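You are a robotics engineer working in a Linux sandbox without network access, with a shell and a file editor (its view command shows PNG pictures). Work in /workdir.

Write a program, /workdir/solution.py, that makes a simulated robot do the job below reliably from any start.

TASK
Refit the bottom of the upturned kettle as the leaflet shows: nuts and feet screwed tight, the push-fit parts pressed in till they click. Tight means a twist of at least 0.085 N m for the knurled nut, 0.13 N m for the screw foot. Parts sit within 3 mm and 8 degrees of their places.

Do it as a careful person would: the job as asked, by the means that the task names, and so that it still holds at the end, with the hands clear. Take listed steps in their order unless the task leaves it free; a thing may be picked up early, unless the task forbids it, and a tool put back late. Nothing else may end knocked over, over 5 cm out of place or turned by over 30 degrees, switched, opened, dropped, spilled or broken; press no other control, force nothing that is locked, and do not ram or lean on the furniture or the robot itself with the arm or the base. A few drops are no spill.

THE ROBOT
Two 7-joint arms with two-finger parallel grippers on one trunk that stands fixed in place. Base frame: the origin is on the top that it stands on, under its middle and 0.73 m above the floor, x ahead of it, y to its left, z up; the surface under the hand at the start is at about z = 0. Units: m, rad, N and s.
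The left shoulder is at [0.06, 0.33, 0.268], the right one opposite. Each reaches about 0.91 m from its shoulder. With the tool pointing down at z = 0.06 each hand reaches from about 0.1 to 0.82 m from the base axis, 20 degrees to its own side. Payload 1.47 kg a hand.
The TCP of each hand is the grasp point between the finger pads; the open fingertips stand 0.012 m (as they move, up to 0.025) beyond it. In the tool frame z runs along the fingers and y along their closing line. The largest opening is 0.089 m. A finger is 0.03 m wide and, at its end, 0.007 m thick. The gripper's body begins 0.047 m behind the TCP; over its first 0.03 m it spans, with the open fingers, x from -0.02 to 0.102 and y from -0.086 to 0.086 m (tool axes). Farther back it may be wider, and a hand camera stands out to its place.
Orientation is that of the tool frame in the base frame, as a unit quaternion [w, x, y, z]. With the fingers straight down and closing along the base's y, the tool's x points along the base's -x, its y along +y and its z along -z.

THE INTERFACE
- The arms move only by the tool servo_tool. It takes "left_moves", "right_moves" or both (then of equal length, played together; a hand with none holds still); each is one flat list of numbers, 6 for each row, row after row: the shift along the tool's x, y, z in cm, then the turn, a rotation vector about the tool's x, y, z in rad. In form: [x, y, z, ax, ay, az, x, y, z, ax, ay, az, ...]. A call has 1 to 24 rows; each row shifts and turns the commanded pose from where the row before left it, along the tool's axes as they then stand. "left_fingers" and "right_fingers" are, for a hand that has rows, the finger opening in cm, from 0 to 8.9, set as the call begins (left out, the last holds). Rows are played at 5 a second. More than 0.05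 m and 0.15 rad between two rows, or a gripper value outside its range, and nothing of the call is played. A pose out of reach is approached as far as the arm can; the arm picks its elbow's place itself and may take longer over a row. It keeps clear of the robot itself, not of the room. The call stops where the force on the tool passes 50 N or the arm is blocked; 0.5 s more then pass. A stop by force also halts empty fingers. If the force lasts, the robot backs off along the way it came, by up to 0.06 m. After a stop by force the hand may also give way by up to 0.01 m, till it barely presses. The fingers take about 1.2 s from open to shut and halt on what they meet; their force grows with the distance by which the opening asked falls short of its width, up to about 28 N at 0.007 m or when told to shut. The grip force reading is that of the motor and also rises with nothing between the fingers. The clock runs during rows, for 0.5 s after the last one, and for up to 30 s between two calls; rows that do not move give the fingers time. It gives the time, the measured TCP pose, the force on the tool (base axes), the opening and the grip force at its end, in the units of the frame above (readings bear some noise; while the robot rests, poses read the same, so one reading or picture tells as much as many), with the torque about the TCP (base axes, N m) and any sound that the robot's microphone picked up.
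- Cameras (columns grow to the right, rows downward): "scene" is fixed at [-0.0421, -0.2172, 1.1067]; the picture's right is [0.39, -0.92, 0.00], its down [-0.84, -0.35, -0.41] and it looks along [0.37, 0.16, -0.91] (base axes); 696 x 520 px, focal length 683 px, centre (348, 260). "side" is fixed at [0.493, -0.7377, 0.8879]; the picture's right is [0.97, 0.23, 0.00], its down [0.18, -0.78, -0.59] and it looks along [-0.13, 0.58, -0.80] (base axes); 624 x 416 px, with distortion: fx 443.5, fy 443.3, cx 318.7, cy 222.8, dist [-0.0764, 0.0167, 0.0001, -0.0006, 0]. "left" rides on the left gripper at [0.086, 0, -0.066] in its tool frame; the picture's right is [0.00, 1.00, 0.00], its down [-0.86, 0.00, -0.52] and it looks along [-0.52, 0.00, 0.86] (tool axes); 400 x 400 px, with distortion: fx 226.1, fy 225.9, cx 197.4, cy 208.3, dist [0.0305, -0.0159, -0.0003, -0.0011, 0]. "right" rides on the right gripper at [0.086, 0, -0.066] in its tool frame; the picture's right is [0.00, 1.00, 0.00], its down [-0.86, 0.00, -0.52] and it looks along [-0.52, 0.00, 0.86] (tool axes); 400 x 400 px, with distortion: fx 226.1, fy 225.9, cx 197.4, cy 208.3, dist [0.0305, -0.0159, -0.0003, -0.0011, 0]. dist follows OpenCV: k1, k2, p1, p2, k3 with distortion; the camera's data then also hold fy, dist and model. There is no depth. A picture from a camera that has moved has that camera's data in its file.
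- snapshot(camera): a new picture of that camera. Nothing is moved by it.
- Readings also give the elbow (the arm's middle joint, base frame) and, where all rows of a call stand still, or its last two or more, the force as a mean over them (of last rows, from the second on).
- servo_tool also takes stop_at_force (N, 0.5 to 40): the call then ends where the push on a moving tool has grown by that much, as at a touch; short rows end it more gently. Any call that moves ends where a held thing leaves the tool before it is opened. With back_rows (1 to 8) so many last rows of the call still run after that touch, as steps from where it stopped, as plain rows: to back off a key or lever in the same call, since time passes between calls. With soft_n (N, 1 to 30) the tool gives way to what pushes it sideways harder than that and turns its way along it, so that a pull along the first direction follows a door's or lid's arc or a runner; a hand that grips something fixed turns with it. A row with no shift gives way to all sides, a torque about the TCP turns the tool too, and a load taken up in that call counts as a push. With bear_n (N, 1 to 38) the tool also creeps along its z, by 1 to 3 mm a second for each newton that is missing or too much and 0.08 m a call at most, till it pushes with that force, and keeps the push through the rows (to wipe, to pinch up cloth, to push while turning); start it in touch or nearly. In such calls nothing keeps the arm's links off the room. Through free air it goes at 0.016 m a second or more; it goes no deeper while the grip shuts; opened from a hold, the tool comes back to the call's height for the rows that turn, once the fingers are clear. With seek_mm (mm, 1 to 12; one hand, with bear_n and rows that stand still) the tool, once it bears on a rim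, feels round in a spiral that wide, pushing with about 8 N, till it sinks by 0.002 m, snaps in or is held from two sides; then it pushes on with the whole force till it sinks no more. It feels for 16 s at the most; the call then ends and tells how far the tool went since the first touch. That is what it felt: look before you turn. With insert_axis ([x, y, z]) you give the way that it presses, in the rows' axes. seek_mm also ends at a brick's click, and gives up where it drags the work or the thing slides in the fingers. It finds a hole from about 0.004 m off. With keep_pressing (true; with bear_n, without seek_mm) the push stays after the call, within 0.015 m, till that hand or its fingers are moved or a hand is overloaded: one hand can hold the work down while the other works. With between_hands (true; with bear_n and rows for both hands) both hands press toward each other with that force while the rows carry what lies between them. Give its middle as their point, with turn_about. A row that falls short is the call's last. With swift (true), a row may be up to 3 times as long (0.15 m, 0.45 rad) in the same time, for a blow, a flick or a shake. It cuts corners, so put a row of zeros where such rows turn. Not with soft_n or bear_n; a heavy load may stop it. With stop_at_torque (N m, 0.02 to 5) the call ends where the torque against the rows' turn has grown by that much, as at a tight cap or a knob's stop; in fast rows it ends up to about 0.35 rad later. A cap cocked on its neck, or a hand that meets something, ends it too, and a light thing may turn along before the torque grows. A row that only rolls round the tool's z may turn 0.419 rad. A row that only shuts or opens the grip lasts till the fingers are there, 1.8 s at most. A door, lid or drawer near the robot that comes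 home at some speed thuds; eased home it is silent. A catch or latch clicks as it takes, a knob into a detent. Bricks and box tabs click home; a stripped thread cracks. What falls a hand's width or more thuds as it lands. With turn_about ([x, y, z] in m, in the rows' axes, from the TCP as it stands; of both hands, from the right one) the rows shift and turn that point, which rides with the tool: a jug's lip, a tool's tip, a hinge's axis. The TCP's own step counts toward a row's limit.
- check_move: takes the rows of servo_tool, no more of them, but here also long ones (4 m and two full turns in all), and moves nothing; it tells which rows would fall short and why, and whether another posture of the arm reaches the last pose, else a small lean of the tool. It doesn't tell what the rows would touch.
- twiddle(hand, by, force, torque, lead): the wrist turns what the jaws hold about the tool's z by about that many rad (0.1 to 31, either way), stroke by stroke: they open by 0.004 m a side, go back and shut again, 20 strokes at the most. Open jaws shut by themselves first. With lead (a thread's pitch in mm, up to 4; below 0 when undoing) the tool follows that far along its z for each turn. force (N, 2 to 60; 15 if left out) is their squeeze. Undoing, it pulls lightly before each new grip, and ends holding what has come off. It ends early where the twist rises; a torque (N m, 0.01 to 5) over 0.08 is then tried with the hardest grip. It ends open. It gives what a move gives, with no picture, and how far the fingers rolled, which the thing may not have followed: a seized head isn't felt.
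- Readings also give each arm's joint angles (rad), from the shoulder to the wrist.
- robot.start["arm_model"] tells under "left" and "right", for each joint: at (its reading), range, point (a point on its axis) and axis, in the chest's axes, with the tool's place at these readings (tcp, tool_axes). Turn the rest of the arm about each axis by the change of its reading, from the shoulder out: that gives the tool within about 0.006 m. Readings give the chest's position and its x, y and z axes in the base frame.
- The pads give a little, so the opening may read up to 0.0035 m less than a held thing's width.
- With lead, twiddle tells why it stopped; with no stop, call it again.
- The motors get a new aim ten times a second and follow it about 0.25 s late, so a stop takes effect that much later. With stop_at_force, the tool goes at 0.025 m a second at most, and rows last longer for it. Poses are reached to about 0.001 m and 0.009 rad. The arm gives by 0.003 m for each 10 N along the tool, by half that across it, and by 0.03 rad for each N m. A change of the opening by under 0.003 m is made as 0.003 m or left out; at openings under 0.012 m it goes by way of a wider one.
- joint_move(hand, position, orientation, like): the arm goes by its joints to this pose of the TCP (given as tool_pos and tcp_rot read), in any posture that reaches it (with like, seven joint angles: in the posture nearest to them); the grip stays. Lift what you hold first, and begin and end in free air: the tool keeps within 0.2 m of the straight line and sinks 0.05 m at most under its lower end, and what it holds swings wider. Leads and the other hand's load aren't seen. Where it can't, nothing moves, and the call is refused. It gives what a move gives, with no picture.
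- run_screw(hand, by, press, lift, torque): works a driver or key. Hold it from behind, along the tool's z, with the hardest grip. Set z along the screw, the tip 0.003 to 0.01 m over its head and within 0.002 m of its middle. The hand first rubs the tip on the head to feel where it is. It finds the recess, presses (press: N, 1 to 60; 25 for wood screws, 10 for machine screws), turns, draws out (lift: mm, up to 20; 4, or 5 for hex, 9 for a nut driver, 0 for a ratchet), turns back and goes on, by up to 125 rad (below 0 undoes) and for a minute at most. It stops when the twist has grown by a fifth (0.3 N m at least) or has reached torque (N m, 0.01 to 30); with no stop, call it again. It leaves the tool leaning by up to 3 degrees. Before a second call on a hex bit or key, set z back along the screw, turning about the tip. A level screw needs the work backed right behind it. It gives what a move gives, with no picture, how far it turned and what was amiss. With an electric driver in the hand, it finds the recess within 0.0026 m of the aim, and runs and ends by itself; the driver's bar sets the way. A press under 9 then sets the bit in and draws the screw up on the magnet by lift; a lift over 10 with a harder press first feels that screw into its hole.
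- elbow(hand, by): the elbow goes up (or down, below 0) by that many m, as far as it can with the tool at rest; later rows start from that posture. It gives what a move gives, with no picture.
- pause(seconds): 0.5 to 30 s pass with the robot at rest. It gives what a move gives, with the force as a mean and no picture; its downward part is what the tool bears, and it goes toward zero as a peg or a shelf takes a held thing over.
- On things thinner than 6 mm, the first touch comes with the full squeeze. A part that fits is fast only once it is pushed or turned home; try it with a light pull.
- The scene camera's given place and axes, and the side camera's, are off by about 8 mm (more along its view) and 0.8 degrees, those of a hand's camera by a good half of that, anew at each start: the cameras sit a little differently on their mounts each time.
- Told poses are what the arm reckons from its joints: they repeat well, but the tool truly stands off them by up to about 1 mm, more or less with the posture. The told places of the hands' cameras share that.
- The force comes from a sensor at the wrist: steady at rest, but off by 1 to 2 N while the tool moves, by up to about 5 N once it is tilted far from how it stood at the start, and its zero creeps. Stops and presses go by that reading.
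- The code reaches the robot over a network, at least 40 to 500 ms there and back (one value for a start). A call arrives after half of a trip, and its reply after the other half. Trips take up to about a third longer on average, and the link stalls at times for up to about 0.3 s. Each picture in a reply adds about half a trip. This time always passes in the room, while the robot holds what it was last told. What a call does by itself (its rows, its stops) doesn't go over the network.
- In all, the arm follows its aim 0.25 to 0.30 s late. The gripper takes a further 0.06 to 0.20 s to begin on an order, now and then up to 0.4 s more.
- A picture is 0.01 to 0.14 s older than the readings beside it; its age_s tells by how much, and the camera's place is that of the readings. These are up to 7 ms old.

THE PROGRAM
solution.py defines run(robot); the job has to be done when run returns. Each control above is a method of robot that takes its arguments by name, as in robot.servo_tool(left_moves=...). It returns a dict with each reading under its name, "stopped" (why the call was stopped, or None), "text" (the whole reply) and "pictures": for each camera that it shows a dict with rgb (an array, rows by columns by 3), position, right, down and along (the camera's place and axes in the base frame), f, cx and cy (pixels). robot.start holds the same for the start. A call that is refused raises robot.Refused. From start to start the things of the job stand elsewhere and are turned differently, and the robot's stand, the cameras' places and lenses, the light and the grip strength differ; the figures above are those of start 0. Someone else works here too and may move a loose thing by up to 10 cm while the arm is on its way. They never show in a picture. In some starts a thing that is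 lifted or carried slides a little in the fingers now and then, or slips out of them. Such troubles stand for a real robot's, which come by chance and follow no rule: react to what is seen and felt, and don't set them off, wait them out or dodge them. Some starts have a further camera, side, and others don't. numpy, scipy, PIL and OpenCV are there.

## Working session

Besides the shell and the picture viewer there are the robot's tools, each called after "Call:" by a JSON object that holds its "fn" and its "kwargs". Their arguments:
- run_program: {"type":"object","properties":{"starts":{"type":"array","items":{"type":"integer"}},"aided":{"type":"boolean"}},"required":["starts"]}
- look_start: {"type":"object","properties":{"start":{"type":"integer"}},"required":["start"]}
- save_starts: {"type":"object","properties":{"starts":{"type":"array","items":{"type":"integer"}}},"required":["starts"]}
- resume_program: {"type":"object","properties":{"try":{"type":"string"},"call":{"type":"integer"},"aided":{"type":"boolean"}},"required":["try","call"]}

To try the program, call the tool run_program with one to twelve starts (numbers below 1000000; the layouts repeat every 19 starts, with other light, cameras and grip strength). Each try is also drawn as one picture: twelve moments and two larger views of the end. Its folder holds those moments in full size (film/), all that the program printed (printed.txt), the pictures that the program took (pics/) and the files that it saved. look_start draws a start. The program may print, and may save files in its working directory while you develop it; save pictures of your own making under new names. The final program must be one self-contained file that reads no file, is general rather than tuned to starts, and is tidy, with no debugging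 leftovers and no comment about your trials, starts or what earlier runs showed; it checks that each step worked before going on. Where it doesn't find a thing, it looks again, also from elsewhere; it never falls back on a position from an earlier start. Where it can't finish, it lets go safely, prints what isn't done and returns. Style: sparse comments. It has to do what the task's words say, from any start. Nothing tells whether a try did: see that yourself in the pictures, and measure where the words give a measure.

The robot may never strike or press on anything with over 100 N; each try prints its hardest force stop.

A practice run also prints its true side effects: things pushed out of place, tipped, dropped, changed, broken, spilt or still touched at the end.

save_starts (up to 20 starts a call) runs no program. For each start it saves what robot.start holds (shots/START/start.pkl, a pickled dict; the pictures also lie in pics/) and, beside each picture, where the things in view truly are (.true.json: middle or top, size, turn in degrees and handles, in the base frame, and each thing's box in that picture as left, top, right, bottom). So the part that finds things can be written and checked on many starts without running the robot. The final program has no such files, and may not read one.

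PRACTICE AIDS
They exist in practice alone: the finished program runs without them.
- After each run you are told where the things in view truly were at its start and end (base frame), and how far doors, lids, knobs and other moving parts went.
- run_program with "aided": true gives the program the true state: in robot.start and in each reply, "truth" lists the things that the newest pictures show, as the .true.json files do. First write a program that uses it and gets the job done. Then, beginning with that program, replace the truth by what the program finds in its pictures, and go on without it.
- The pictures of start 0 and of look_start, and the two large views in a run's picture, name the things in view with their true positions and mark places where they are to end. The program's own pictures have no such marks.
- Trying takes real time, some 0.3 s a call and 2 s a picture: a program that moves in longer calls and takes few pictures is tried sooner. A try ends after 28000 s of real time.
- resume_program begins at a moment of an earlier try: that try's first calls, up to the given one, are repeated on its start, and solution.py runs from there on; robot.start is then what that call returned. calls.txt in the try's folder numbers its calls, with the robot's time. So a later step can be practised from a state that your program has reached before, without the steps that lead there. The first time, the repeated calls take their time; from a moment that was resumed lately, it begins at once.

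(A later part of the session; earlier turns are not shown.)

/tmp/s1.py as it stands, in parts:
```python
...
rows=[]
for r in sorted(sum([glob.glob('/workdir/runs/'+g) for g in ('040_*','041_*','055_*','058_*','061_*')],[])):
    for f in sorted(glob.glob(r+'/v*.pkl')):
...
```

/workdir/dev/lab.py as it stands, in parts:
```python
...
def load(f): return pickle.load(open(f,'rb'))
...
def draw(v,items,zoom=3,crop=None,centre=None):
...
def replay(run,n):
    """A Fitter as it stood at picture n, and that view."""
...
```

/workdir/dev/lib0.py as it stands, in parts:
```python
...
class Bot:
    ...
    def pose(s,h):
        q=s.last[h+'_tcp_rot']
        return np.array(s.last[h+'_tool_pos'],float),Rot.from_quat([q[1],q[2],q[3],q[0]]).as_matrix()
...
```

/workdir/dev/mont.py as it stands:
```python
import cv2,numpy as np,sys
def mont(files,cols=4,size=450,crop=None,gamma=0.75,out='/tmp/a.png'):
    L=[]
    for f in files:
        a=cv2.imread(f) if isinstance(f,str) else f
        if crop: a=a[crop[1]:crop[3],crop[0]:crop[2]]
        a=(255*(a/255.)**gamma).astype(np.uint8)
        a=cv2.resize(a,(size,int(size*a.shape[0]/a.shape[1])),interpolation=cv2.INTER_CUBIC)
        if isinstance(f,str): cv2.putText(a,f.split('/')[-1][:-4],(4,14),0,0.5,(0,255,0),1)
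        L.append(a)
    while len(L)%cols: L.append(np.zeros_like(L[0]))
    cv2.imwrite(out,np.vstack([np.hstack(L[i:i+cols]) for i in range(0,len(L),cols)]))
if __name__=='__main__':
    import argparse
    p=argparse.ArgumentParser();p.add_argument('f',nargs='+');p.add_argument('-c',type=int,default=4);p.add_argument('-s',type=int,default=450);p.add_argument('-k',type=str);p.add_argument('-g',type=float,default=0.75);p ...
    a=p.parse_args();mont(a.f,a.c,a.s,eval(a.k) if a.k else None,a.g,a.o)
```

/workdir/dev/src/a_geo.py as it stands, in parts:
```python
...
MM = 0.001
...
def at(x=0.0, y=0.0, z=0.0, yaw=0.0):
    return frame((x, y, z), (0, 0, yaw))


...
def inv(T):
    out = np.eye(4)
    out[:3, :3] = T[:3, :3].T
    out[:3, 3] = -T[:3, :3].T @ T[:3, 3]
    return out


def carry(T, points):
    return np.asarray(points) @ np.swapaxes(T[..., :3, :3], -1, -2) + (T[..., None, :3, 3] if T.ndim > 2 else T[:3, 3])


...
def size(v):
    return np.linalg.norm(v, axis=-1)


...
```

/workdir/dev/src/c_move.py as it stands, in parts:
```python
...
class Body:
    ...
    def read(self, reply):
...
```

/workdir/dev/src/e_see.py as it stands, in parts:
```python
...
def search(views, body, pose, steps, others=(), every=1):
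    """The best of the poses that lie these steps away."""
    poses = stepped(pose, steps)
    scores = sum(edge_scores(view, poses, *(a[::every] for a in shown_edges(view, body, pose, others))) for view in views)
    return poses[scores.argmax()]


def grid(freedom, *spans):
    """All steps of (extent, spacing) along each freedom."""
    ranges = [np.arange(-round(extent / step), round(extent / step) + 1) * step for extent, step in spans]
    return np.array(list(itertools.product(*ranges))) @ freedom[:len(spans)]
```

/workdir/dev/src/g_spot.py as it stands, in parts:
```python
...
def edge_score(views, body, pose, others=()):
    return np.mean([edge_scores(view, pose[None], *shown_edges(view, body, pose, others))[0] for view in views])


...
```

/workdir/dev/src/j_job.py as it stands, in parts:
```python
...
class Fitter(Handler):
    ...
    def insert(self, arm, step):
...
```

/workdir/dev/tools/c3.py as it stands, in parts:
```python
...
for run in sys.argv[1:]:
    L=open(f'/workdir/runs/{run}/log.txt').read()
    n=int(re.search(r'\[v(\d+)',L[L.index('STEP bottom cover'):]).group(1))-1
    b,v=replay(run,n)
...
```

```bash
cd /workdir && cat dev/lab.py; grep -A14 "slid 7.75" runs/066_start162/log.txt | cut -c1-160; grep -B8 "slid 7.75" runs/066_start162/log.txt | cut -c1-160; ls /tmp/*.py dev/tools | head -80
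```

```text
import os;os.environ.setdefault('OMP_NUM_THREADS','1');os.environ.setdefault('OPENBLAS_NUM_THREADS','1')
import glob,pickle,time,sys,json
for _f in sorted(glob.glob('/workdir/dev/src/*.py')): exec(compile(open(_f).read(),_f,'exec'))
sys.path.insert(0,'/workdir/dev')
from mont import mont
def load(f): return pickle.load(open(f,'rb'))
CAL0=dict(zip(('left','right'),load('/workdir/dev/cal0.pkl')))
class Snap: pass
def state(p):
    st=p['state'];h=min(('left','right'),key=lambda h:size(np.array(st[h+'_tool_pos'])-p['position']));a=Snap();w,x,y,z=st[h+'_tcp_rot']
    a.name=h;a.pose=at(*st[h+'_tool_pos']);a.pose[:3,:3]=Rotation.from_quat([x,y,z,w]).as_matrix();a.opening=min(st[h+'_gripper_width'],.0889);return a
def view0(f,cal=CAL0):
    p=load(f);a=state(p);v=View(p,cal[a.name],hand_solids(a));v.arm=a;return v
def draw(v,items,zoom=3,crop=None,centre=None):
    im=cv2.resize(np.uint8(v.rgb[:,:,::-1]),None,fx=zoom,fy=zoom,interpolation=cv2.INTER_CUBIC);allp=[]
    for k,(pose,body) in enumerate(items):
        uv=v.project(carry(pose,shown_edges(v,body,pose,[o for j,o in enumerate(items) if j!=k])[0]));allp.append(uv)
        for u in uv: cv2.circle(im,tuple(int(a*16) for a in (u+.5)*zoom-.5),13,[(0,255,0),(0,255,255),(255,0,255)][k%3],-1,cv2.LINE_AA,4)
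    if crop:
        if centre is None: centre=(allp[0].min(0)+allp[0].max(0))/2 if len(allp[0]) else (200,200)
        c=np.clip(centre,crop/2,400-crop/2).astype(int)-crop//2; im=im[c[1]*zoom:(c[1]+crop)*zoom,c[0]*zoom:(c[0]+crop)*zoom]
    return im
KET=at(0.40485,-0.12038,0.1547,-np.pi/2)
def show(T): return f'{(T[:3,3]*1000).round(2)} yaw {heading(T)/DEG:.2f}'
STARTS=list(range(19))+[19,22,27,1008,5003]
def sviews(i):
    s=load(f'/workdir/shots/{i}/start.pkl');out=[]
    for h in('left','right'):
        p=dict(s['pictures'][h]);p['state']=s;a=state(p);v=View(p,screens=hand_solids(a));v.arm=a;out.append(v)
    return out
def rview(run,n,lens=None):
    p=load(f'/workdir/runs/{run}/v{n:03d}.pkl');h=p['hand'];st=p['state']
    class R: pass
    r=R();r.start=dict(st);r.start['arm_model']=ARM_MODEL(run)
    b=Scene(r);arm=b.arms[h=='right'];arm.lens=p['lens'] if lens is None else lens[h]
    v=b.view(arm,p);v.truth=p['truth'];v.body=b;return v
def ARM_MODEL(run):
    return load('/workdir/shots/0/start.pkl')['arm_model']
RUNS=[f'032_start{i}' for i in (3,4,5,7,8,10,12,14,15,16,17,18)]
def scene_of(run): return load(f'/workdir/runs/{run}/scene.pkl')
def nviews(run): return len(glob.glob(f'/workdir/runs/{run}/v*.pkl'))
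def sv(run,n,sc=None):
    sc=sc or scene_of(run);v=rview(run,n,sc['lens']);b=v.body
    b.kettle,b.leaflet,b.walls,b.room=sc['kettle'],sc['leaflet'],sc['walls'],sc['room'];return v
def note(*a): print(*a) if os.environ.get('V') else None
def called(*a): pass
def keep(*a): pass
KN={k.name:k for k in KINDS+[COVER]}
np.set_printoptions(precision=3,suppress=True,linewidth=170)
def replay(run,n):
    """A Fitter as it stood at picture n, and that view."""
    p=load(f'/workdir/runs/{run}/v{n:03d}.pkl');sc=p['scene']
    class R: pass
    r=R();r.start=dict(p['state']);r.start['arm_model']=ARM_MODEL(run)
    f=f'/workdir/runs/{run}/model.pkl'
    if os.path.exists(f): r.start['arm_model']=load(f)
    b=Fitter(r);b.kettle,b.leaflet,b.walls,b.room,b.bare=sc['kettle'],sc['leaflet'],sc['walls'],sc['room'],sc['bare']
    b.fitted=STEPS[:sc['fitted']];b.loose=[Thing(KN[k],T,t) for k,T,t in sc['loose']]
    for a,q in zip(b.arms,sc['parking']): a.lens=sc['lens'][a.name];a.parking=q
    arm=b.arms[p['hand']=='right']
    if sc['held']: t=Thing(KN[sc['held'][0]],sc['held'][1],1);t.width=sc['held'][2];arm.hold(t)
    v=b.view(arm,p);v.truth=p['truth'];return b,v
def tdesc(t): return f"{t.kind.name} {(t.middle*1000).round()} z{t.pose[2,:3].round(0)} {t.trust:.2f}"
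 2105.9 1264 slid 7.75 [0.35 0.22]
 2114.3 1269 over [-0.2   0.72  7.35]
 2115.9 1270 down [-0.4  -0.08 -2.75] limit 2.6
 2117.0 1271 clicked 0 [ 0.4  -0.68 -5.85] [ 0.9 -0.2  2.4]
 2124.8 1277 [v129 right real 2350 cpu 142]
 2124.8 1277 kettle [454.32  29.91] -89.21 0.66
 2134.0 1283 top [0.13 0.17 1.18]
 2139.3 1288 top pressed -0.82 [-4.1 -3.6 23.7] 0.0
 2145.2 1294 [v130 right real 2384 cpu 142]
 2145.2 1294 kettle [454.36  30.05] -89.3 0.64
 2078.6 1247 decide 2 False [(1.46, 'vent cap', [0.0, 0.0, 1.0]), (1.34, 'vent cap', [0.0, 0.0, 1.0]), (0.94, 'vent cap', [0.0, 0.0, -1.0]), (0.93, 'vent cap', 
 2078.6 1247 plan vent cap right cost 3.73 1.65 lean 0 final [381.1 147.9   6.8] [0. 0. 1.]
 2092.9 1254 pick width 15.6 of 16.0 off [-0.95 -0.03  0.85]
 2094.2 1256 [v126 right real 2319 cpu 140]
 2101.8 1261 [v127 right real 2326 cpu 140]
 2101.8 1261 kettle [455.61  29.72] -90.55 0.65
 2105.9 1264 [v128 right real 2330 cpu 140]
 2105.9 1264 kettle [455.79  29.61] -90.56 0.56
 2105.9 1264 slid 7.75 [0.35 0.22]
/tmp/b1.py
/tmp/b2.py
/tmp/b3.py
/tmp/b4.py
/tmp/b5.py
/tmp/c1.py
/tmp/c2.py
/tmp/c3.py
/tmp/c4.py
/tmp/c5.py
/tmp/c6.py
/tmp/cs.py
/tmp/d.py
/tmp/d1.py
/tmp/d2.py
/tmp/d3.py
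/tmp/dc.py
/tmp/dd.py
/tmp/e.py
/tmp/h1.py
/tmp/h2.py
/tmp/h3.py
/tmp/h4.py
/tmp/k1.py
/tmp/k2.py
/tmp/k3.py
/tmp/k4.py
/tmp/k5.py
/tmp/m1.py
/tmp/mm.py
/tmp/p1.py
/tmp/p2.py
/tmp/p3.py
/tmp/q1.py
/tmp/r1.py
/tmp/r2.py
/tmp/r3.py
/tmp/r4.py
/tmp/s1.py
/tmp/s2.py
/tmp/s3.py
/tmp/s4.py
/tmp/s5.py
/tmp/s6.py
/tmp/sl.py
/tmp/slips.py
/tmp/t.py
/tmp/t2.py
/tmp/tt.py
/tmp/v1.py
/tmp/v2.py
/tmp/v3.py
/tmp/v4.py
/tmp/z1.py
/tmp/z2.py
/tmp/z3.py
/tmp/z4.py

dev/tools:
b1.py
c1.py
c2.py
c3.py
c4.py
c5.py
c6.py
cl.sh
cs.py
d.py
d1.py
d2.py
d3.py
dc.py
dd.py
e.py
h1.py
h2.py
h3.py
h4.py
ins.sh
```

```bash
cd /workdir && cat dev/src/e_see.py
```

```text
# ---------------------------------------------------------------- matching shapes to pictures

def hand_solids(arm):
    gap, tip = arm.opening / 2 / MM, fingertip(arm.opening) / MM
    prisms = []
    for s in (-1, 1):
        prisms += [slab(31, 7.5, tip - 14, tip, 0, s * (gap + 3.8)), slab(32, 15, tip - 42, tip - 11, 0, s * (gap + 7.6)),
                   slab(36, 34, -50, tip - 32, 0, s * (gap + 19)), slab(40, 50, -75, -25, 0, s * (gap + 25))]
    return [(arm.pose, shape(*prisms, slab(76, 100, -60, -47)))]


class View:
    """A picture with its camera; lens corrects the told place of the camera."""

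    def __init__(self, picture, lens=np.eye(4), screens=()):
        self.told = at(*picture["position"])
        self.told[:3, :3] = Rotation.from_matrix(np.array([picture["right"], picture["down"], picture["along"]]).T).as_matrix()
        self.pose = self.told @ lens
        self.focus = np.array([picture["f"], picture.get("fy", picture["f"])])
        self.centre = np.array([picture["cx"], picture["cy"]])
        self.dist = np.array(picture.get("dist", np.zeros(5)), float)
        self.screens = list(screens)
        self.rgb = picture["rgb"].astype(np.float32)
        self.limits = np.array(self.rgb.shape[1::-1])
        self.soft = cv2.GaussianBlur(np.sqrt(self.rgb + 12) * 20, (0, 0), 0.7)
        self.slopes = np.dstack([cv2.Sobel(self.soft, cv2.CV_32F, 1 - k, k, scale=1 / 8) for k in (0, 1)])

    def pixels(self, local):
        z = np.maximum(local[..., 2], 1e-3)
        x, y = local[..., 0] / z, local[..., 1] / z
        k1, k2, p1, p2, k3 = self.dist
        r = np.minimum(x * x + y * y, 2.0)
        g = 1 + r * (k1 + r * (k2 + r * k3))
        return np.stack([x * g + 2 * p1 * x * y + p2 * (r + 2 * x * x), y * g + p1 * (r + 2 * y * y) + 2 * p2 * x * y], -1) * self.focus + self.centre

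    def project(self, points):
        return self.pixels(carry(inv(self.pose), points))

    def holds(self, pixels, border=4):
        return ((pixels > border) & (pixels < self.limits - 1 - border)).all(-1)

    def rays(self, pixels):
        K = np.array([[self.focus[0], 0, self.centre[0]], [0, self.focus[1], self.centre[1]], [0, 0, 1]])
        flat = cv2.undistortPoints(np.array(pixels, float).reshape(-1, 1, 2), K, self.dist)[:, 0]
        rays = np.c_[flat, np.ones(len(flat))] @ self.pose[:3, :3].T
        return rays / size(rays)[:, None]

    def on_level(self, pixels, z):
        rays = self.rays(pixels)
        return self.pose[:3, 3] + rays * (z - self.pose[2, 3]) / np.minimum(rays[:, 2:], -0.05)

    def shadow(self, solids, margin=0):
        """The pixels that solids cover."""
        mask = np.zeros(self.rgb.shape[:2], np.uint8)
        for pose, body in solids:
            back = inv(self.pose) @ pose
            for prism in body[body[:, 7] == 0]:
                rim = outline(prism, min(max(prism[2:4]) / 4, 0.02))[0]
                heights = np.linspace(*prism[5:7], 2 + int((prism[6] - prism[5]) / 0.02))
                local = carry(back, np.vstack([np.c_[rim, np.full(len(rim), z)] for z in heights]))
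                local = local[local[:, 2] > 0.3 * size(local)]
                if len(local) > 2:
                    cv2.fillConvexPoly(mask, cv2.convexHull(np.int32(16 * self.pixels(local))), 1, shift=4)
        return cv2.dilate(mask, np.ones((2 * margin + 1,) * 2, np.uint8)) > 0

    def sees(self, points, solids=()):
        eye = self.pose[:3, 3]
        seen = self.holds(self.project(points))
        for pose, body in [*self.screens, *solids]:
            back = inv(pose)
            seen[seen] = ~blocked(body, carry(back, points[seen]), carry(back, eye))
        return seen


def blocked(body, points, eye):
    """Whether a shape stands between points and the eye."""
    way = eye - points
    way /= size(way)[:, None]
    low, high = bounds(body)
    with np.errstate(divide="ignore", invalid="ignore"):
        a, b = (low - points) / way, (high - points) / way
    t, end = np.maximum(np.minimum(a, b).max(1), 0.7 * MM), np.maximum(a, b).min(1)
    hit = np.zeros(len(points), bool)
    for _ in range(40):
        live = np.flatnonzero((t < end) & ~hit)
        if not len(live):
            break
        d = depth(body, points[live] + way[live] * t[live, None])
        hit[live] = d < -0.05 * MM
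        t[live] += np.maximum(d, 0.7 * MM)
    return hit


def sample(image, pixels, how=cv2.INTER_LINEAR):
    flat = pixels.reshape(-1, 2).astype(np.float32)
    count = len(flat)
    grid = np.resize(flat, (count // 1000 + 1, min(count + 1, 1000), 2)) if count else np.zeros((1, 1, 2), np.float32)
    out = cv2.remap(image, grid, None, how, borderMode=cv2.BORDER_REPLICATE)
    return out.reshape((-1,) + image.shape[2:])[:count].reshape(pixels.shape[:-1] + image.shape[2:])


def outline(prism, spacing):
    x, y, hx, hy, r = prism[:5]
    points, normals = [], []
    for i, corner in enumerate(np.array([(1, 1), (-1, 1), (-1, -1), (1, -1)]) * (hx - r, hy - r)):
        count = max(int(round(r * np.pi / 2 / spacing)), 3 if hx == hy == r else 0)
        angle = (i + (np.arange(count) + 0.5) / max(count, 1)) * np.pi / 2
        out = np.c_[np.cos(angle), np.sin(angle)]
        side = np.round([np.cos((i + 1) * np.pi / 2), np.sin((i + 1) * np.pi / 2)])
        run = corner * (2 * np.abs(side) - 2)
        count = int(np.ceil(size(run) / spacing))
        points += [corner + out * r, corner + side * r + run * ((np.arange(count) + 0.5) / max(count, 1))[:, None]]
        normals += [out, np.tile(side, (count, 1))]
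    return np.vstack(points) + (x, y), np.vstack(normals)


def edges(body, eye, spacing):
    """Points and directions of the rims and flanks of a shape that show from the eye."""
    points, along = [], []
    for prism in body:
        x, y, hx, hy, r, z0, z1, cut = prism
        step = spacing * (1 + min(hx, hy) / 0.04)
        rim, out = outline(prism, step)
        for z in {z0, z1, *([h for h in body[body[:, 7] == 0, 5:7].ravel() if z0 < h < z1] if cut else [])}:
            points.append(np.c_[rim, np.full(len(rim), z)])
            along.append(np.c_[-out[:, 1], out[:, 0], np.zeros(len(rim))])
        corners = np.array([(x + a * (hx - r), y + b * (hy - r)) for a in (-1, 1) for b in (-1, 1)]) - eye[:2]
        if cut or size(corners).min() <= r:
            continue
        middle = np.arctan2(y - eye[1], x - eye[0])
        angle, half = wrap(np.arctan2(corners[:, 1], corners[:, 0]) - middle), np.arcsin(r / size(corners))
        heights = np.arange(z0 + step / 2, z1, step)
        for s in (-1, 1):
            j = np.argmax(s * angle + half)
            a = middle + angle[j] + s * half[j]
            flank = eye[:2] + size(corners[j]) * np.cos(half[j]) * np.array([np.cos(a), np.sin(a)])
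            points.append(np.c_[np.tile(flank, (len(heights), 1)), heights])
            along.append(np.tile(UP, (len(heights), 1)))
    points, along = np.vstack(points), np.vstack(along)
    keep = np.abs(depth(body, points)) < 0.06 * MM
    keep[keep] = ~blocked(body, points[keep], eye)
    return points[keep], along[keep]


def shown_edges(view, body, pose, others=()):
    eye = carry(inv(pose), view.pose[:3, 3])
    points, along = edges(body, eye, 2.2 * size(eye) / view.focus[0])
    seen = view.sees(carry(pose, points), others)
    return points[seen], along[seen]


def across(view, pose, points, along):
    """Pixels of edge points and the directions across the edges there."""
    pixels = view.project(carry(pose, points))
    run = view.project(carry(pose, points + along * 1e-4)) - pixels
    return pixels, run[..., ::-1] * (1, -1) / (size(run)[..., None] + 1e-9)


def edge_scores(view, poses, points, along):
    """How well the edges of a shape show in the picture, from 0 to 1, for each pose."""
    if not len(points):
        return np.zeros(len(poses))
    if len(poses) * len(points) > 40000:
        return np.concatenate([edge_scores(view, half, points, along) for half in np.array_split(poses, 2)])
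    pixels, normals = across(view, poses, points, along)
    slopes = np.stack([sample(view.slopes[..., k:k + 3], pixels) for k in (0, 3)], -1)
    strong = size((slopes * normals[..., None, :]).sum(-1))
    wrong = size((slopes * normals[..., None, ::-1] * (1, -1)).sum(-1))
    net = np.maximum(strong - wrong, 0) * view.holds(pixels)
    return (net / (net + 8)).mean(-1)


def nearest_edges(view, pixels, normals, reach):
    steps = np.arange(-reach - 1, reach + 1.01, 0.5)
    line = pixels[:, None] + normals[:, None] * steps[:, None]
    side = normals[:, None, ::-1] * (1, -1)
    profile = sum(sample(view.soft, line + k * side, cv2.INTER_CUBIC) for k in (-1, 0, 1)) / 3
    slope, steps = size(profile[:, 2:] - profile[:, :-2]), steps[1:-1]
    peaks = slope[:, 1:-1] * ((slope[:, 1:-1] >= slope[:, 2:]) & (slope[:, 1:-1] >= slope[:, :-2]))
    i, j = np.arange(len(pixels)), (peaks * np.exp(-1.4 * (steps[1:-1] / reach) ** 2)).argmax(1) + 1
    a, b, c = slope[i, j - 1], slope[i, j], slope[i, j + 1]
    offset = steps[j] + 0.25 * np.clip((a - c) / np.minimum(a - 2 * b + c, -1e-6), -1, 1)
    return offset, np.clip((peaks[i, j - 1] - 2.5) / 18, 0, 1)


def nudged(pose, step):
    """Shifts a pose and turns it about its own origin, both along the base's axes."""
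    out = spin(*step[3:]) @ pose
    out[:3, 3] = pose[:3, 3] + step[:3]
    return out


FLAT = np.array([(1, 0, 0, 0, 0, 0), (0, 1, 0, 0, 0, 0), (0, 0, 0, 0, 0, 1)], float)


def refine(views, body, pose, freedom=FLAT, others=(), reaches=(3, 2, 1.5, 1.5), lens=None):
    """Fits a pose to the edges in pictures. Returns it, the share of edges that agree, and the lens if one is fitted too."""
    scale = np.where(size(freedom[:, :3]) > 0.5, 1e-4, 1e-4 / size(np.subtract(*bounds(body))) * 2)
    agree = 0.0
    for count, reach in enumerate(reaches):
        if count % 2 == 0:
            shown = [shown_edges(view, body, pose, others) for view in views]
        rows, errors, weights = [], [], []
        for view, (points, along) in zip(views, shown):
            pixels, normals = across(view, pose, points, along)
            offset, weight = nearest_edges(view, pixels, normals, reach)
            tried = [inv(view.pose) @ nudged(pose, step) for step in freedom * scale[:, None]]
            if lens is not None:
                tried += [inv(view.pose @ frame(step[:3], step[3:])) @ pose for step in LENS_STEPS]
            rows.append(((view.pixels(carry(np.array(tried), points)) - pixels) * normals).sum(-1).T)
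            errors.append(offset)
            weights.append(weight)
        J, error, weight = np.vstack(rows), np.concatenate(errors), np.concatenate(weights)
        if len(error) < 8:
            return pose, 0.0, lens
        step = np.zeros(J.shape[1])
        for width in (reach / 2, reach / 3, 0.5, 0.4):
            left = error - J @ step
            w = weight / (1 + (left / width) ** 2)
            step = np.linalg.solve(J.T @ (J * w[:, None]) + 2e-3 * np.eye(len(step)), J.T @ (w * error))
        agree = np.mean((np.abs(error - J @ step) < 0.8) * np.minimum(3 * weight, 1))
        pose = nudged(pose, (step[:len(scale)] * scale) @ freedom)
        if lens is not None:
            change = step[len(scale):] @ LENS_STEPS
            lens = lens @ frame(change[:3], change[3:])
            for view in views:
                view.pose = view.told @ lens
    return pose, agree, lens


LENS_STEPS = np.diag([1e-4] * 3 + [5e-4] * 3)


def stepped(pose, steps):
    poses = np.tile(pose, (len(steps), 1, 1))
    poses[:, :3, :3] = Rotation.from_rotvec(steps[:, 3:]).as_matrix() @ pose[:3, :3]
    poses[:, :3, 3] += steps[:, :3]
    return poses


def search(views, body, pose, steps, others=(), every=1):
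    """The best of the poses that lie these steps away."""
    poses = stepped(pose, steps)
    scores = sum(edge_scores(view, poses, *(a[::every] for a in shown_edges(view, body, pose, others))) for view in views)
    return poses[scores.argmax()]


def grid(freedom, *spans):
    """All steps of (extent, spacing) along each freedom."""
    ranges = [np.arange(-round(extent / step), round(extent / step) + 1) * step for extent, step in spans]
    return np.array(list(itertools.product(*ranges))) @ freedom[:len(spans)]
```

```bash
cd /workdir && cat /tmp/s6.py; cat /tmp/s5.py; grep -n "def edge_score\b" -A6 dev/src/*.py; grep -n "def filling" -A14 dev/src/*.py; cat dev/src/d_parts.py
```

```text
import sys; sys.path.insert(0,'/workdir/dev')
from lab import *
jobs,R=load('/tmp/sag2.pkl'); sags=np.arange(-1.5,8.1,0.25)
out=[]
for (ref,rs),(xy,s) in zip(jobs,R):
    if ref[2]!='bottom cover': continue
    e=sags[s[0].argmax()]
    b,v=replay(*rs[0][:2]); arm=v.arm; held=arm.held
    g,ag=b.in_hand(arm,v)
    body=centred(COVER); x,y,z=arm.pose[:3,:3].T
    free=np.array([np.r_[x,0,0,0],np.r_[0,0,0,y],np.r_[y,0,0,0],np.r_[0,0,0,z],np.r_[z,0,0,0]])
    pose=arm.pose@at(xy[0]*MM,xy[1]*MM,max(e,0)*MM)@held.pose@at(*COVER.middle)
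    res=[]
    for fr in free,free[[0,2,3,4]]:
        p,a,_=refine([v],body,pose,fr,reaches=(2,1.5,1.5,1.2)); p=inv(arm.pose)@p@at(*-COVER.middle)
        res+=[*((p-held.pose)[:3,3]/MM)[[0,2]],a]
    out.append([rs[0][4][0],rs[0][4][2],xy[0],e,(g-held.pose)[0,3]/MM,ag,*res])
    if e>1.2 or abs(out[-1][4]-res[0])>0.6: print(ref[0],np.round(out[-1],2))
o=np.array(out); n=o[o[:,3]<1.3]; print(n.mean(0)); print(n.std(0)); print(np.corrcoef(n[:,[0,2,4,6,9]].T).round(2))
import pickle,numpy as np,collections,sys
jobs,R=pickle.load(open('/tmp/sag2.pkl','rb'))
sags=np.arange(-1.5,8.1,0.25)
by=collections.defaultdict(list)
for j,s in zip(jobs,R): by[j[0][2]].append((j,s))
for k,v in by.items():
    est=[];print(k,len(v), 'xy',np.median([s[0] for j,s in v],0).round(1),np.std([s[0] for j,s in v],0).round(1))
    out=[]
    for (ref,rs),(xy,s) in v:
        p=s.sum(0); e=sags[p.argmax()]; tr=np.mean([r[4][2] for r in rs])-ref[4][2]; gain=(p.max()-p[:11].max())/len(s)
        est.append((e,tr))
        if tr>1.5 or e>1.4: out.append('%s/%d t%.1f e%s g%.2f'%(ref[0].replace('_start','-'),ref[1],tr,sags[s.argmax(1)].tolist(),gain))
    est=np.array(est); print('   normal est pct',np.percentile(est[np.abs(est[:,1])<1.1,0],[0,5,50,95,100]).round(1))
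    print('   ',len(out),' | '.join(out[:14]))
dev/src/g_spot.py:191:def edge_score(views, body, pose, others=()):
dev/src/g_spot.py-192-    return np.mean([edge_scores(view, pose[None], *shown_edges(view, body, pose, others))[0] for view in views])
dev/src/g_spot.py-193-
dev/src/g_spot.py-194-
dev/src/g_spot.py-195-def sharpen(views, kind, pose, span=0.003):
dev/src/g_spot.py-196-    """Fits a part that rests on a level to the edges in pictures."""
dev/src/g_spot.py-197-    body, pose = centred(kind), pose @ at(*kind.middle)
dev/src/g_spot.py:41:    def filling(self):
dev/src/g_spot.py-42-        """Points that fill the thing."""
dev/src/g_spot.py-43-        low, high = bounds(self.kind.body)
dev/src/g_spot.py-44-        points = np.stack(np.meshgrid(*np.linspace(low, high, 11).T), -1).reshape(-1, 3)
dev/src/g_spot.py-45-        return carry(self.pose, points[depth(self.kind.body, points) < 0.2 * MM])
dev/src/g_spot.py-46-
dev/src/g_spot.py-47-
dev/src/g_spot.py-48-def tints(view, clear):
dev/src/g_spot.py-49-    """How each pixel's colour (two numbers) and lightness differ from the table round it."""
dev/src/g_spot.py-50-    logs = np.log(cv2.GaussianBlur(view.rgb, (0, 0), 0.8) + 8) @ TINT_MIX
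dev/src/g_spot.py-51-    small, clear = cv2.resize(logs, None, fx=0.25, fy=0.25, interpolation=cv2.INTER_AREA), clear[2::4, 2::4]
dev/src/g_spot.py-52-    usual = np.median(small[clear], 0)
dev/src/g_spot.py-53-    plain = clear & (size((small - usual)[..., :2]) < 0.15)
dev/src/g_spot.py-54-    filled = small[tuple(ndimage.distance_transform_edt(~plain, return_distances=False, return_indices=True))]
dev/src/g_spot.py-55-    table = (cv2.medianBlur(np.uint8(np.clip((filled - usual) * 300 + 128, 0, 255)), 29) - 128.0) / 300 + usual


# ---------------------------------------------------------------- the things of the job

def ring_of_posts(d, z0, z1, cut=0):
    return [disc(d, z0, z1, 61 * np.cos(a), 61 * np.sin(a), cut) for a in np.radians([60, 180, 300])]


KETTLE_TOP = 0.1547
LEAFLET_LEAN = spin(y=29 * DEG)
LEAFLET = shape(slab(0.6, 430, 0, 305))

# The kettle's frame lies in the middle of its plate, x towards the handle.
KETTLE = shape(
    disc(143.5, -12, -1.7), disc(132, -1.7, 0),
    slab(15.4, 11.6, 0, 5, -30, 15, 3), slab(11, 7, 0, 5.1, -30, 15, 1, cut=1),
    slab(15.4, 11.6, 0, 5, -30, -15, 3), slab(11, 7, 0, 5.1, -30, -15, 1, cut=1),
    slab(21.2, 15.6, 0, 6, 56, 0, 3), slab(17.5, 11.2, 0, 6.1, 56, 0, 1, cut=1),
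    disc(13.5, 0, 6, 31, 21), disc(9.2, 0, 6.1, 31, 21, cut=1), disc(21.8, 0, 2.8), disc(18.5, 0, 2.9, cut=1),
    disc(5.2, 0, 12.7, 31, -21), disc(4, 0, 23.5, 0, 35), disc(4, 0, 23.5, 0, -35),
    *ring_of_posts(10, 0, 31.5), *ring_of_posts(4.8, 31.5, 43.2))
KETTLE_BULK = shape(disc(144, -155, -12), slab(48, 24, -140, 0, x=88),
                    slab(204, 168, -155, -143, x=17), slab(45, 70, -155, -75, x=95))
KETTLE_HULL = np.vstack([KETTLE_BULK, shape(disc(147, -12, 45), slab(36, 24, 0, 30, x=84))])
UPRIGHT, FLIPPED, ON_FACE, ON_BACK, ON_END = np.eye(4), spin(x=np.pi), spin(x=np.pi / 2), spin(x=-np.pi / 2), spin(y=np.pi / 2)
ROUND = np.arange(24) * 15 * DEG


class Kind:
    """A sort of part.

    rests: the ways it can lie, each with the turn (degrees) that repeats its look; trim: prisms of another paint;
    pinches: prisms to hold it by, each with the axes that the fingers may close along (r: any radius).
    """

    def __init__(self, name, paint, prisms, rests, pinches, trim=None):
        self.name, self.paint, self.body = name, paint, shape(*prisms)
        self.paints = [(trim or {}).get(i, paint) for i in range(len(prisms))]
        self.pinches = [(shape(prism), axes) for prism, axes in pinches]
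        low, high = bounds(self.body)
        self.middle, self.extent = (low + high) / 2, high - low
        if max(self.extent) < 0.027:
            self.pinches.append((shape(slab(8, 6, 0, high[2] / MM)), "z"))
        self.rests = [(self.resting(turn), period * DEG) for turn, period in rests]
        self.period = self.rests[0][1]

    def resting(self, turn):
        body, down = self.body[self.body[:, 7] == 0], -turn[2, :3]
        lowest = (body[:, :2] @ down[:2] + (body[:, 2:4] - body[:, 4:5]) @ np.abs(down[:2]) + body[:, 4] * size(down[:2])
                  + (body[:, 5:7] * down[2]).max(1)).max()
        return at(z=lowest - down @ self.middle) @ turn @ at(*-self.middle)


def tube(name, paint, outer, inner, height):
    return Kind(name, paint, [disc(outer, 0, height), disc(inner, -1, height + 1, cut=1)],
                [(UPRIGHT, 0), (ON_FACE, 180)], [(disc(outer, 0, height), "r")])


def link(paint):
    return Kind(paint + " link", paint, [slab(10, 6, 0, 8, r=1), slab(14, 12, 8, 23, r=1)],
                [(UPRIGHT, 180), (ON_FACE, 360), (ON_END, 360), (FLIPPED, 180)], [(slab(14, 12, 8, 23), "xy")], {0: "brass"})


ANY_WAY = [(UPRIGHT, 0), (ON_FACE, 360), (FLIPPED, 0)]
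SPACER = tube("ceramic spacer", "white", 12, 4.6, 14)
PIPE = tube("steam pipe", "green", 12, 7, 26)
NUT = tube("knurled nut", "brass", 14, 4.7, 10.6)
SEAL = tube("coupler seal", "rubber", 31, 22, 10.7)
BLUE_LINK, RED_LINK = link("blue"), link("red")
CUT_OUT = Kind("thermal cut-out", "brown", [disc(17, 0, 3), disc(17.6, 3, 13)], ANY_WAY, [(disc(17.6, 3, 13), "r")], {0: "brass"})
PILOT = Kind("pilot light", "amber", [disc(8, 0, 8), disc(12, 8, 22.5)], ANY_WAY[:2], [(disc(12, 8, 22), "r")], {0: "brass"})
CONTROL = Kind("kettle control", "dark", [slab(28, 86, 0, 3.7, r=7.3), disc(21.8, 3.7, 29), disc(16.4, 29, 29.1),
                                          disc(4.6, -1, 4, 0, 35, cut=1), disc(4.6, -1, 4, 0, -35, cut=1)],
               [(UPRIGHT, 180), (ON_END, 360), (FLIPPED, 180)], [(disc(21.8, 8, 29), "r")], {2: "brass"})
SWITCH_ARM = Kind("switch arm", "white", [slab(51, 10, 10, 19, -10.5), slab(21, 10, 0, 19, 25.5), slab(16, 9, 0, 10, -8), slab(6, 6, 19, 25, 26)],
                  [(UPRIGHT, 360), (ON_FACE, 360), (ON_BACK, 360), (FLIPPED, 360)], [(slab(16, 10, 0, 19, -8), "yz"), (slab(72, 10, 10, 19), "x")])
COVER = Kind("bottom cover", None, [disc(146.6, 0, 35), slab(40, 20, 35, 35.1, -12, 38), disc(35.6, 35, 44), disc(24, 20, 45, cut=1),
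                                    disc(10, 30, 36, 33, -28, cut=1), *ring_of_posts(5.6, 30, 36, cut=1)],
             [(UPRIGHT, 360), (FLIPPED, 360)], [(disc(35.6, 35, 44), "r")])
COVER_MARKS = COVER.body[[1, 4, 5, 6, 7]]
HOLLOW_COVER = np.vstack([COVER.body[[0, 2, 3]], shape(disc(141, -1, 31.5, cut=1))])
FOOT = Kind("screw foot", "beige", [disc(18.6, 0, 12), disc(16.8, 12, 14.6), disc(5.4, -1, 9, cut=1)], ANY_WAY, [(disc(18.6, 0, 12), "r")])
PADDLE = Kind("switch paddle", "red", [disc(20, 0, 8), slab(19.6, 19.6, 8, 11.7, r=1.5), slab(7, 7, -1, 7, cut=1)],
              [(UPRIGHT, 90), (ON_FACE, 360), (FLIPPED, 90)], [(slab(20, 20, 0, 11.7), "xy")])
VENT = Kind("vent cap", "white", [disc(9, 0, 5), disc(16, 5, 13.5)], ANY_WAY, [(disc(16, 5, 13.5), "r")])
HOLDER = Kind("holder", "wood", [slab(160, 40, 0, 9.5, r=1), *[slab(17, 14, 9.5, 16, x, 0, 3) for x in (-55, 0, 55)]], [(UPRIGHT, 180)], [])
LINK_KINDS = (BLUE_LINK, RED_LINK)
SNUG = (PIPE, PILOT, VENT)
STUBBY = {SPACER, CUT_OUT, NUT, FOOT, PADDLE, VENT}
TUBES = (SPACER, PIPE, NUT, SEAL)
KINDS = [SPACER, CUT_OUT, BLUE_LINK, RED_LINK, PIPE, PILOT, CONTROL, NUT, SEAL, SWITCH_ARM, FOOT, PADDLE, VENT, HOLDER]


class Step:
    """Where a part goes on the kettle, and how (all in mm).

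    tip: where the fingertips hold it, over its underside; meets: how far over its seat it meets what guides it;
    sinks: how far over its seat it stops by itself; finish: what has to be done from there.
    """

    def __init__(self, kind, seat, tip, meets, sinks, finish, pitch=0, twist=0):
        self.kind, self.seat, self.finish = kind, at(*np.multiply(seat, MM)), finish
        self.tip, self.meets, self.sinks, self.pitch, self.twist = tip * MM, meets * MM, sinks * MM, pitch * MM, twist


STEPS = [
    *[Step(SPACER, (0, y, 0), 7.5, 23.5, 0, "lay") for y in (35, -35)],
    Step(CUT_OUT, (0, 0, 0), 5, 2.8, 0, "lay"),
    Step(BLUE_LINK, (-30, 15, 0), 11, 5, 1.3, "click"),
    Step(RED_LINK, (-30, -15, 0), 11, 5, 1.3, "click"),
    Step(PIPE, (31, -21, 0), 15, 12.7, 0, "work_on"),
    Step(PILOT, (31, 21, 0), 12, 6, 1.3, "click"),
    Step(CONTROL, (0, 0, 14), 16, 9.5, 0, "lay"),
    *[Step(NUT, (0, y, 17.7), 3, 6, 4, "screw", pitch=0.7, twist=0.14) for y in (35, -35)],
    Step(SEAL, (0, 0, 17.7), 4, 25.3, 25.3, "slip_over"),
    Step(SWITCH_ARM, (64, 0, 0), 9, 6, 1.3, "click"),
    Step(COVER, (0, 0, 0), 37, 14, 0, "lay"),
    *[Step(FOOT, (x, y, 35), 3, 8.2, 4.6, "screw", pitch=0.8, twist=0.21) for x, y in ((-61, 0), (30.5, 52.8), (30.5, -52.8))],
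    Step(PADDLE, (90, 0, 18.3), 3, 6.7, 1.3, "click"),
    Step(VENT, (33, -28, 31.1), 7, 3.9, 1.3, "click")]
```

```bash
cd /workdir && cat /tmp/s4.py; cat > /tmp/u1.py <<'E'
import sys; sys.path.insert(0,'/workdir/dev')
from lab import *
import re
ims=[]
for run,pat in (('066_start160','slid 8.0'),('066_start162','slid 7.75'),('066_start154','slid 2.75'),('066_start145','slid 2.25'),('066_start152','slid 2.5')):
    L=open(f'/workdir/runs/{run}/log.txt').read().split('\n'); i=[k for k,l in enumerate(L) if pat in l][0]
    ns=[int(m.group(1)) for l in L[:i] if (m:=re.search(r'\[v(\d+)',l))][-3:]
    for n in ns:
        b,v=replay(run,n); arm=v.arm; held=arm.held; P=arm.pose@held.pose; mid=carry(P,held.kind.middle)
        c=[t for t in v.truth if t['name']==held.kind.name and 'centre' in t]
        if c:
            t=min(c,key=lambda t:size(t['centre']-mid)); print(run,n,held.kind.name,((t['centre']-mid)@arm.pose[:3,:3]*1000).round(1))
        im=draw(v,[(P,held.kind.body)],zoom=3,crop=100); ims.append(im)
cv2.imwrite('/tmp/u1.png',np.vstack([np.hstack(ims[k::3]) for k in range(3)]))
E
python3 /tmp/u1.py
```

```text
import sys; sys.path.insert(0,'/workdir/dev')
from lab import *
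from multiprocessing import Pool
allr=load('/tmp/held.pkl')
jobs=[]
for i,r in enumerate(allr):
    if r[3] and r[5]<20 and not allr[i-1][3] and allr[i-1][:3]==(r[0],r[1]-1,r[2]) and r[2] not in('screw foot','knurled nut'):
        nxt=[allr[i+1]] if i+1<len(allr) and allr[i+1][:4]==(r[0],r[1]+1,r[2],True) else []
        jobs.append((allr[i-1],[r]+nxt))
SAGS=np.arange(-1.5,8.1,0.25)*MM
def job(j):
    ref,rs=j
    b,v=replay(ref[0],ref[1]); arm=v.arm; held=arm.held; body=held.kind.body
    free=np.c_[arm.pose[:3,:3].T,np.zeros((3,3))]
    seen=inv(arm.pose)@search([v],body,arm.pose@held.pose,grid(free,(0.002,0.00025),(0.0015,0.00025)))
    out=[]
    for r in rs:
        b,v=replay(r[0],r[1]); arm=v.arm
        out.append([edge_score([v],body,arm.pose@at(z=s)@seen) for s in SAGS])
    return (seen-held.pose)[:3,3]/MM,np.array(out)
if __name__=='__main__':
    t=time.time()
    with Pool(2) as P: R=P.map(job,jobs,8)
    pickle.dump((jobs,R),open('/tmp/sag2.pkl','wb')); print(time.time()-t)
066_start160 138 screw foot [-1.   0.2  0.3]
066_start160 139 screw foot [-0.8  0.1 -3.8]
066_start160 140 screw foot [-1.2  0.2 -3.6]
066_start154 81 coupler seal [-0.7 -0.2 -0.7]
066_start154 82 coupler seal [-0.   0.7  3.6]
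066_start154 83 coupler seal [0.1 0.6 3.3]
066_start145 32 blue link [ 0.1  0.3 -0.5]
066_start145 33 blue link [-0.7  0.1  0.5]
066_start145 34 blue link [-0.8 -0.4  1. ]
066_start152 65 pilot light [-0.7  1.  -0.8]
066_start152 66 pilot light [-0.7  0.4 -0.8]
066_start152 67 pilot light [-0.6  0.4 -1.1]
```

View /tmp/u1.png

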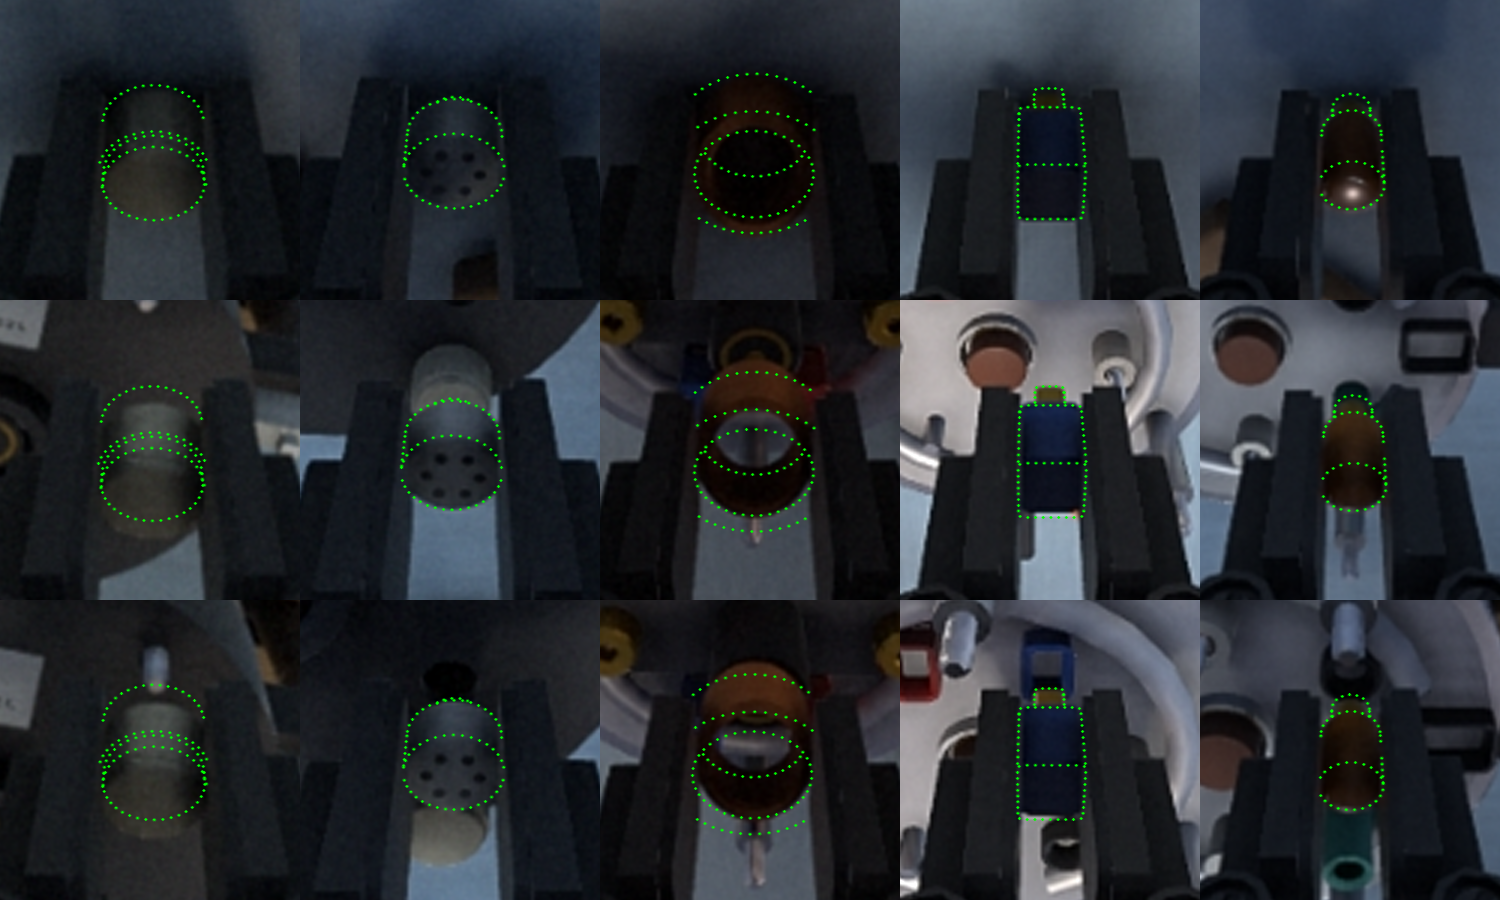

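```bash
cd /workdir && sed -i "s/'061_\*')/'061_*','066_*')/" /tmp/s1.py && python3 /tmp/s1.py | cut -c1-120; rm -rf __pycache__
```

```text
4393
ceramic spacer 260 [-0.1 -0.1 -0.2] [1.1 0.8 0.7]
     041_start100 79 [ 1.9 -2.  -0.6] 180
     041_start100 92 [-0.5 -2.4  0.3] 0
     061_start150 21 [-2.1 -0.5 -0.1] 0
     066_start150 30 [2.1 0.4 0.6] 0
thermal cut-out 136 [-0.3 -0.   0. ] [0.9 0.7 0.8]
     040_start79 39 [-0.  -0.8  2. ] 0
     041_start100 100 [ 0.5  3.  -0.5] 0
     041_start109 342 [-0.6 -0.5 -1.7] 93
     061_start144 25 [-0.  -0.6  2.3] 0
     061_start145 23 [-0.4 -0.   2.5] 0
     061_start150 26 [-0.2  0.3  3.1] 2
blue link 130 [-0.2  0.   0.1] [1.  0.8 0.8]
     041_start100 110 [ 1.5  2.5 -0.4] 1
red link 130 [-0.1 -0.1  0. ] [1.1 0.8 0.7]
     041_start110 121 [-0.4  0.1  2.2] 0
     055_start124 47 [ 2.1  0.2 -0.4] 0
     066_start164 43 [-2.4  0.8 -0.1] 1
steam pipe 130 [-0.1 -0.1 -0.2] [0.9 0.8 0.6]
     041_start100 132 [ 2.3 -1.9  0.6] 178
pilot light 129 [-0.3  0.  -0.9] [1.4 0.9 0.6]
     040_start80 75 [-2.1 -0.   0.3] 0
     041_start100 140 [ 2.2 -1.9 -0.6] 1
kettle control 134 [ 0.3 -0.   0.1] [1.  0.8 0.7]
     041_start100 145 [ 2.9 -1.5  0.2] 0
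     041_start109 400 [-0.3 -0.5  3.8] 0
     061_start145 70 [ 0.1 -0.   2.1] 0
knurled nut 248 [ 0.1 -0.  -0.3] [1.3 0.8 0.6]
     041_start100 150 [ 3.3 -0.4  0.2] 0
     041_start104 110 [-1.3 -1.3  0.4] 180
     041_start110 155 [-1.  1. -0.] 180
     055_start115 75 [-2.8  0.2  0.7] 0
     055_start124 77 [ 2.1 -1.1 -0. ] 0
     058_start132 85 [ 2.   0.7 -1.1] 0
coupler seal 124 [ 0.3  0.  -0.1] [0.9 0.7 2.5]
     040_start78 85 [ 0.3 -0.   2.9] 0
     055_start114 90 [-0.5  0.7  3.4] 1
     055_start120 82 [-0.   0.1  4. ] 1
     055_start121 97 [0.3 0.4 2.5] 1
     058_start132 95 [-0.9 -0.4  2.8] 1
     061_start145 89 [-0.1  0.   2. ] 0
     061_start152 84 [-0.5 -0.3  1.9] 1
     061_start155 95 [0.  0.  2.7] 0
     066_start145 93 [-0.3 -0.3 -0.1] 180
     066_start154 82 [-0.4  0.7  3.6] 1
switch arm 128 [-0.  0. -0.] [1.1 0.8 0.9]
     040_start79 131 [-0.3 -0.2  3.5] 4
     040_start92 98 [1.3 0.5 1.9] 2
     041_start100 178 [-0.6 -3.1 -0.1] 0
     041_start110 183 [0.9 0.8 2. ] 3
     055_start116 91 [0.5 0.1 3.2] 4
     055_start122 127 [-0.  -1.   2.8] 4
     058_start137 117 [ 0.  -0.4  1.9] 2
bottom cover 63 [-0.2 -0.1 -0.3] [0.8 0.9 0.6]
     040_start84 119 [-0.3  0.1  4.4] 0
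     040_start92 104 [0.2 0.4 3.2] 0
     061_start152 100 [ 0.4 -0.6  5.8] 1
screw foot 310 [-0.1 -0.   0. ] [1.1 0.8 0.6]
     040_start80 130 [ 0.2 -0.3 -0.3] 180
     040_start80 154 [ 1.1 -0.3 -1.8] 90
     040_start80 159 [ 2.1 -0.3 -1.3] 90
     041_start107 171 [ 3.   0.3 -1.2] 90
     055_start121 121 [ 0.3 -0.1 -2. ] 1
     058_start135 109 [-2.2 -0.5  0. ] 0
     066_start145 126 [-0.6  0.1 -2.1] 0
     066_start160 139 [-0.7  0.1 -3.8] 0
switch paddle 120 [-0.5 -0.1 -0.2] [1.  0.8 0.7]
     041_start100 207 [ 0.4 -2.6  0.3] 0
     041_start96 453 [ 2.3 -0.3 -4.1] 90
     041_start96 458 [-0.4 -0.3 -4.2] 90
vent cap 26 [-0.3  0.1  0.4] [0.7 0.6 1.3]
     061_start138 132 [0.7 0.4 2. ] 0
```

```bash
cd /workdir && cat > /tmp/u2.py <<'E'
import sys; sys.path.insert(0,'/workdir/dev')
from lab import *
from multiprocessing import Pool
allr=load('/tmp/held.pkl')
jobs=[]
for i,r in enumerate(allr):
    if r[3] and r[5]<20 and not allr[i-1][3] and allr[i-1][:3]==(r[0],r[1]-1,r[2]):
        nxt=[allr[i+1]] if i+1<len(allr) and allr[i+1][:4]==(r[0],r[1]+1,r[2],True) else []
        jobs.append((allr[i-1],[r]+nxt))
z=np.zeros(3)
import re
for run in sorted(glob.glob('/workdir/runs/066_*')+glob.glob('/workdir/runs/061_*')+glob.glob('/workdir/runs/058_*')):
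    L=open(run+'/log.txt').read(); L=L[L.rfind('pick width'):]
    ns=[int(n) for n in re.findall(r'\[v(\d+)',L)][:3]; r=run[14:]
    if len(ns)==3 and not any(j[0][:2]==(r,ns[0]) for j in jobs):
        h=load(f'{run}/v{ns[2]:03d}.pkl')['scene']['held']
        if h and h[0]=='vent cap': jobs.append(((r,ns[0],'vent cap',False,z),[(r,n,'vent cap',True,z) for n in ns[1:]]))
SAGS=np.arange(-6,8.1,0.25)*MM
def job(j):
    ref,rs=j
    b,v=replay(ref[0],ref[1]); arm=v.arm; held=arm.held; body=held.kind.body
    free=np.c_[arm.pose[:3,:3].T,np.zeros((3,3))]
    seen=inv(arm.pose)@search([v],body,arm.pose@held.pose,grid(free,(0.002,0.00025),(0.0015,0.00025)))
    out=[]
    for r in rs:
        b,v=replay(r[0],r[1]); arm=v.arm
        out.append([edge_score([v],body,arm.pose@at(z=s)@seen) for s in SAGS])
    return (seen-held.pose)[:3,3]/MM,np.array(out)
if __name__=='__main__':
    t=time.time()
    with Pool(2) as P: R=P.map(job,jobs,8)
    pickle.dump((jobs,R),open('/tmp/sag3.pkl','wb')); print(len(jobs),time.time()-t)
E
python3 /tmp/u2.py
```

```text
Still running in the background as job /tmp/bash_jobs.1000/51409932de07 (pid 12379).
```

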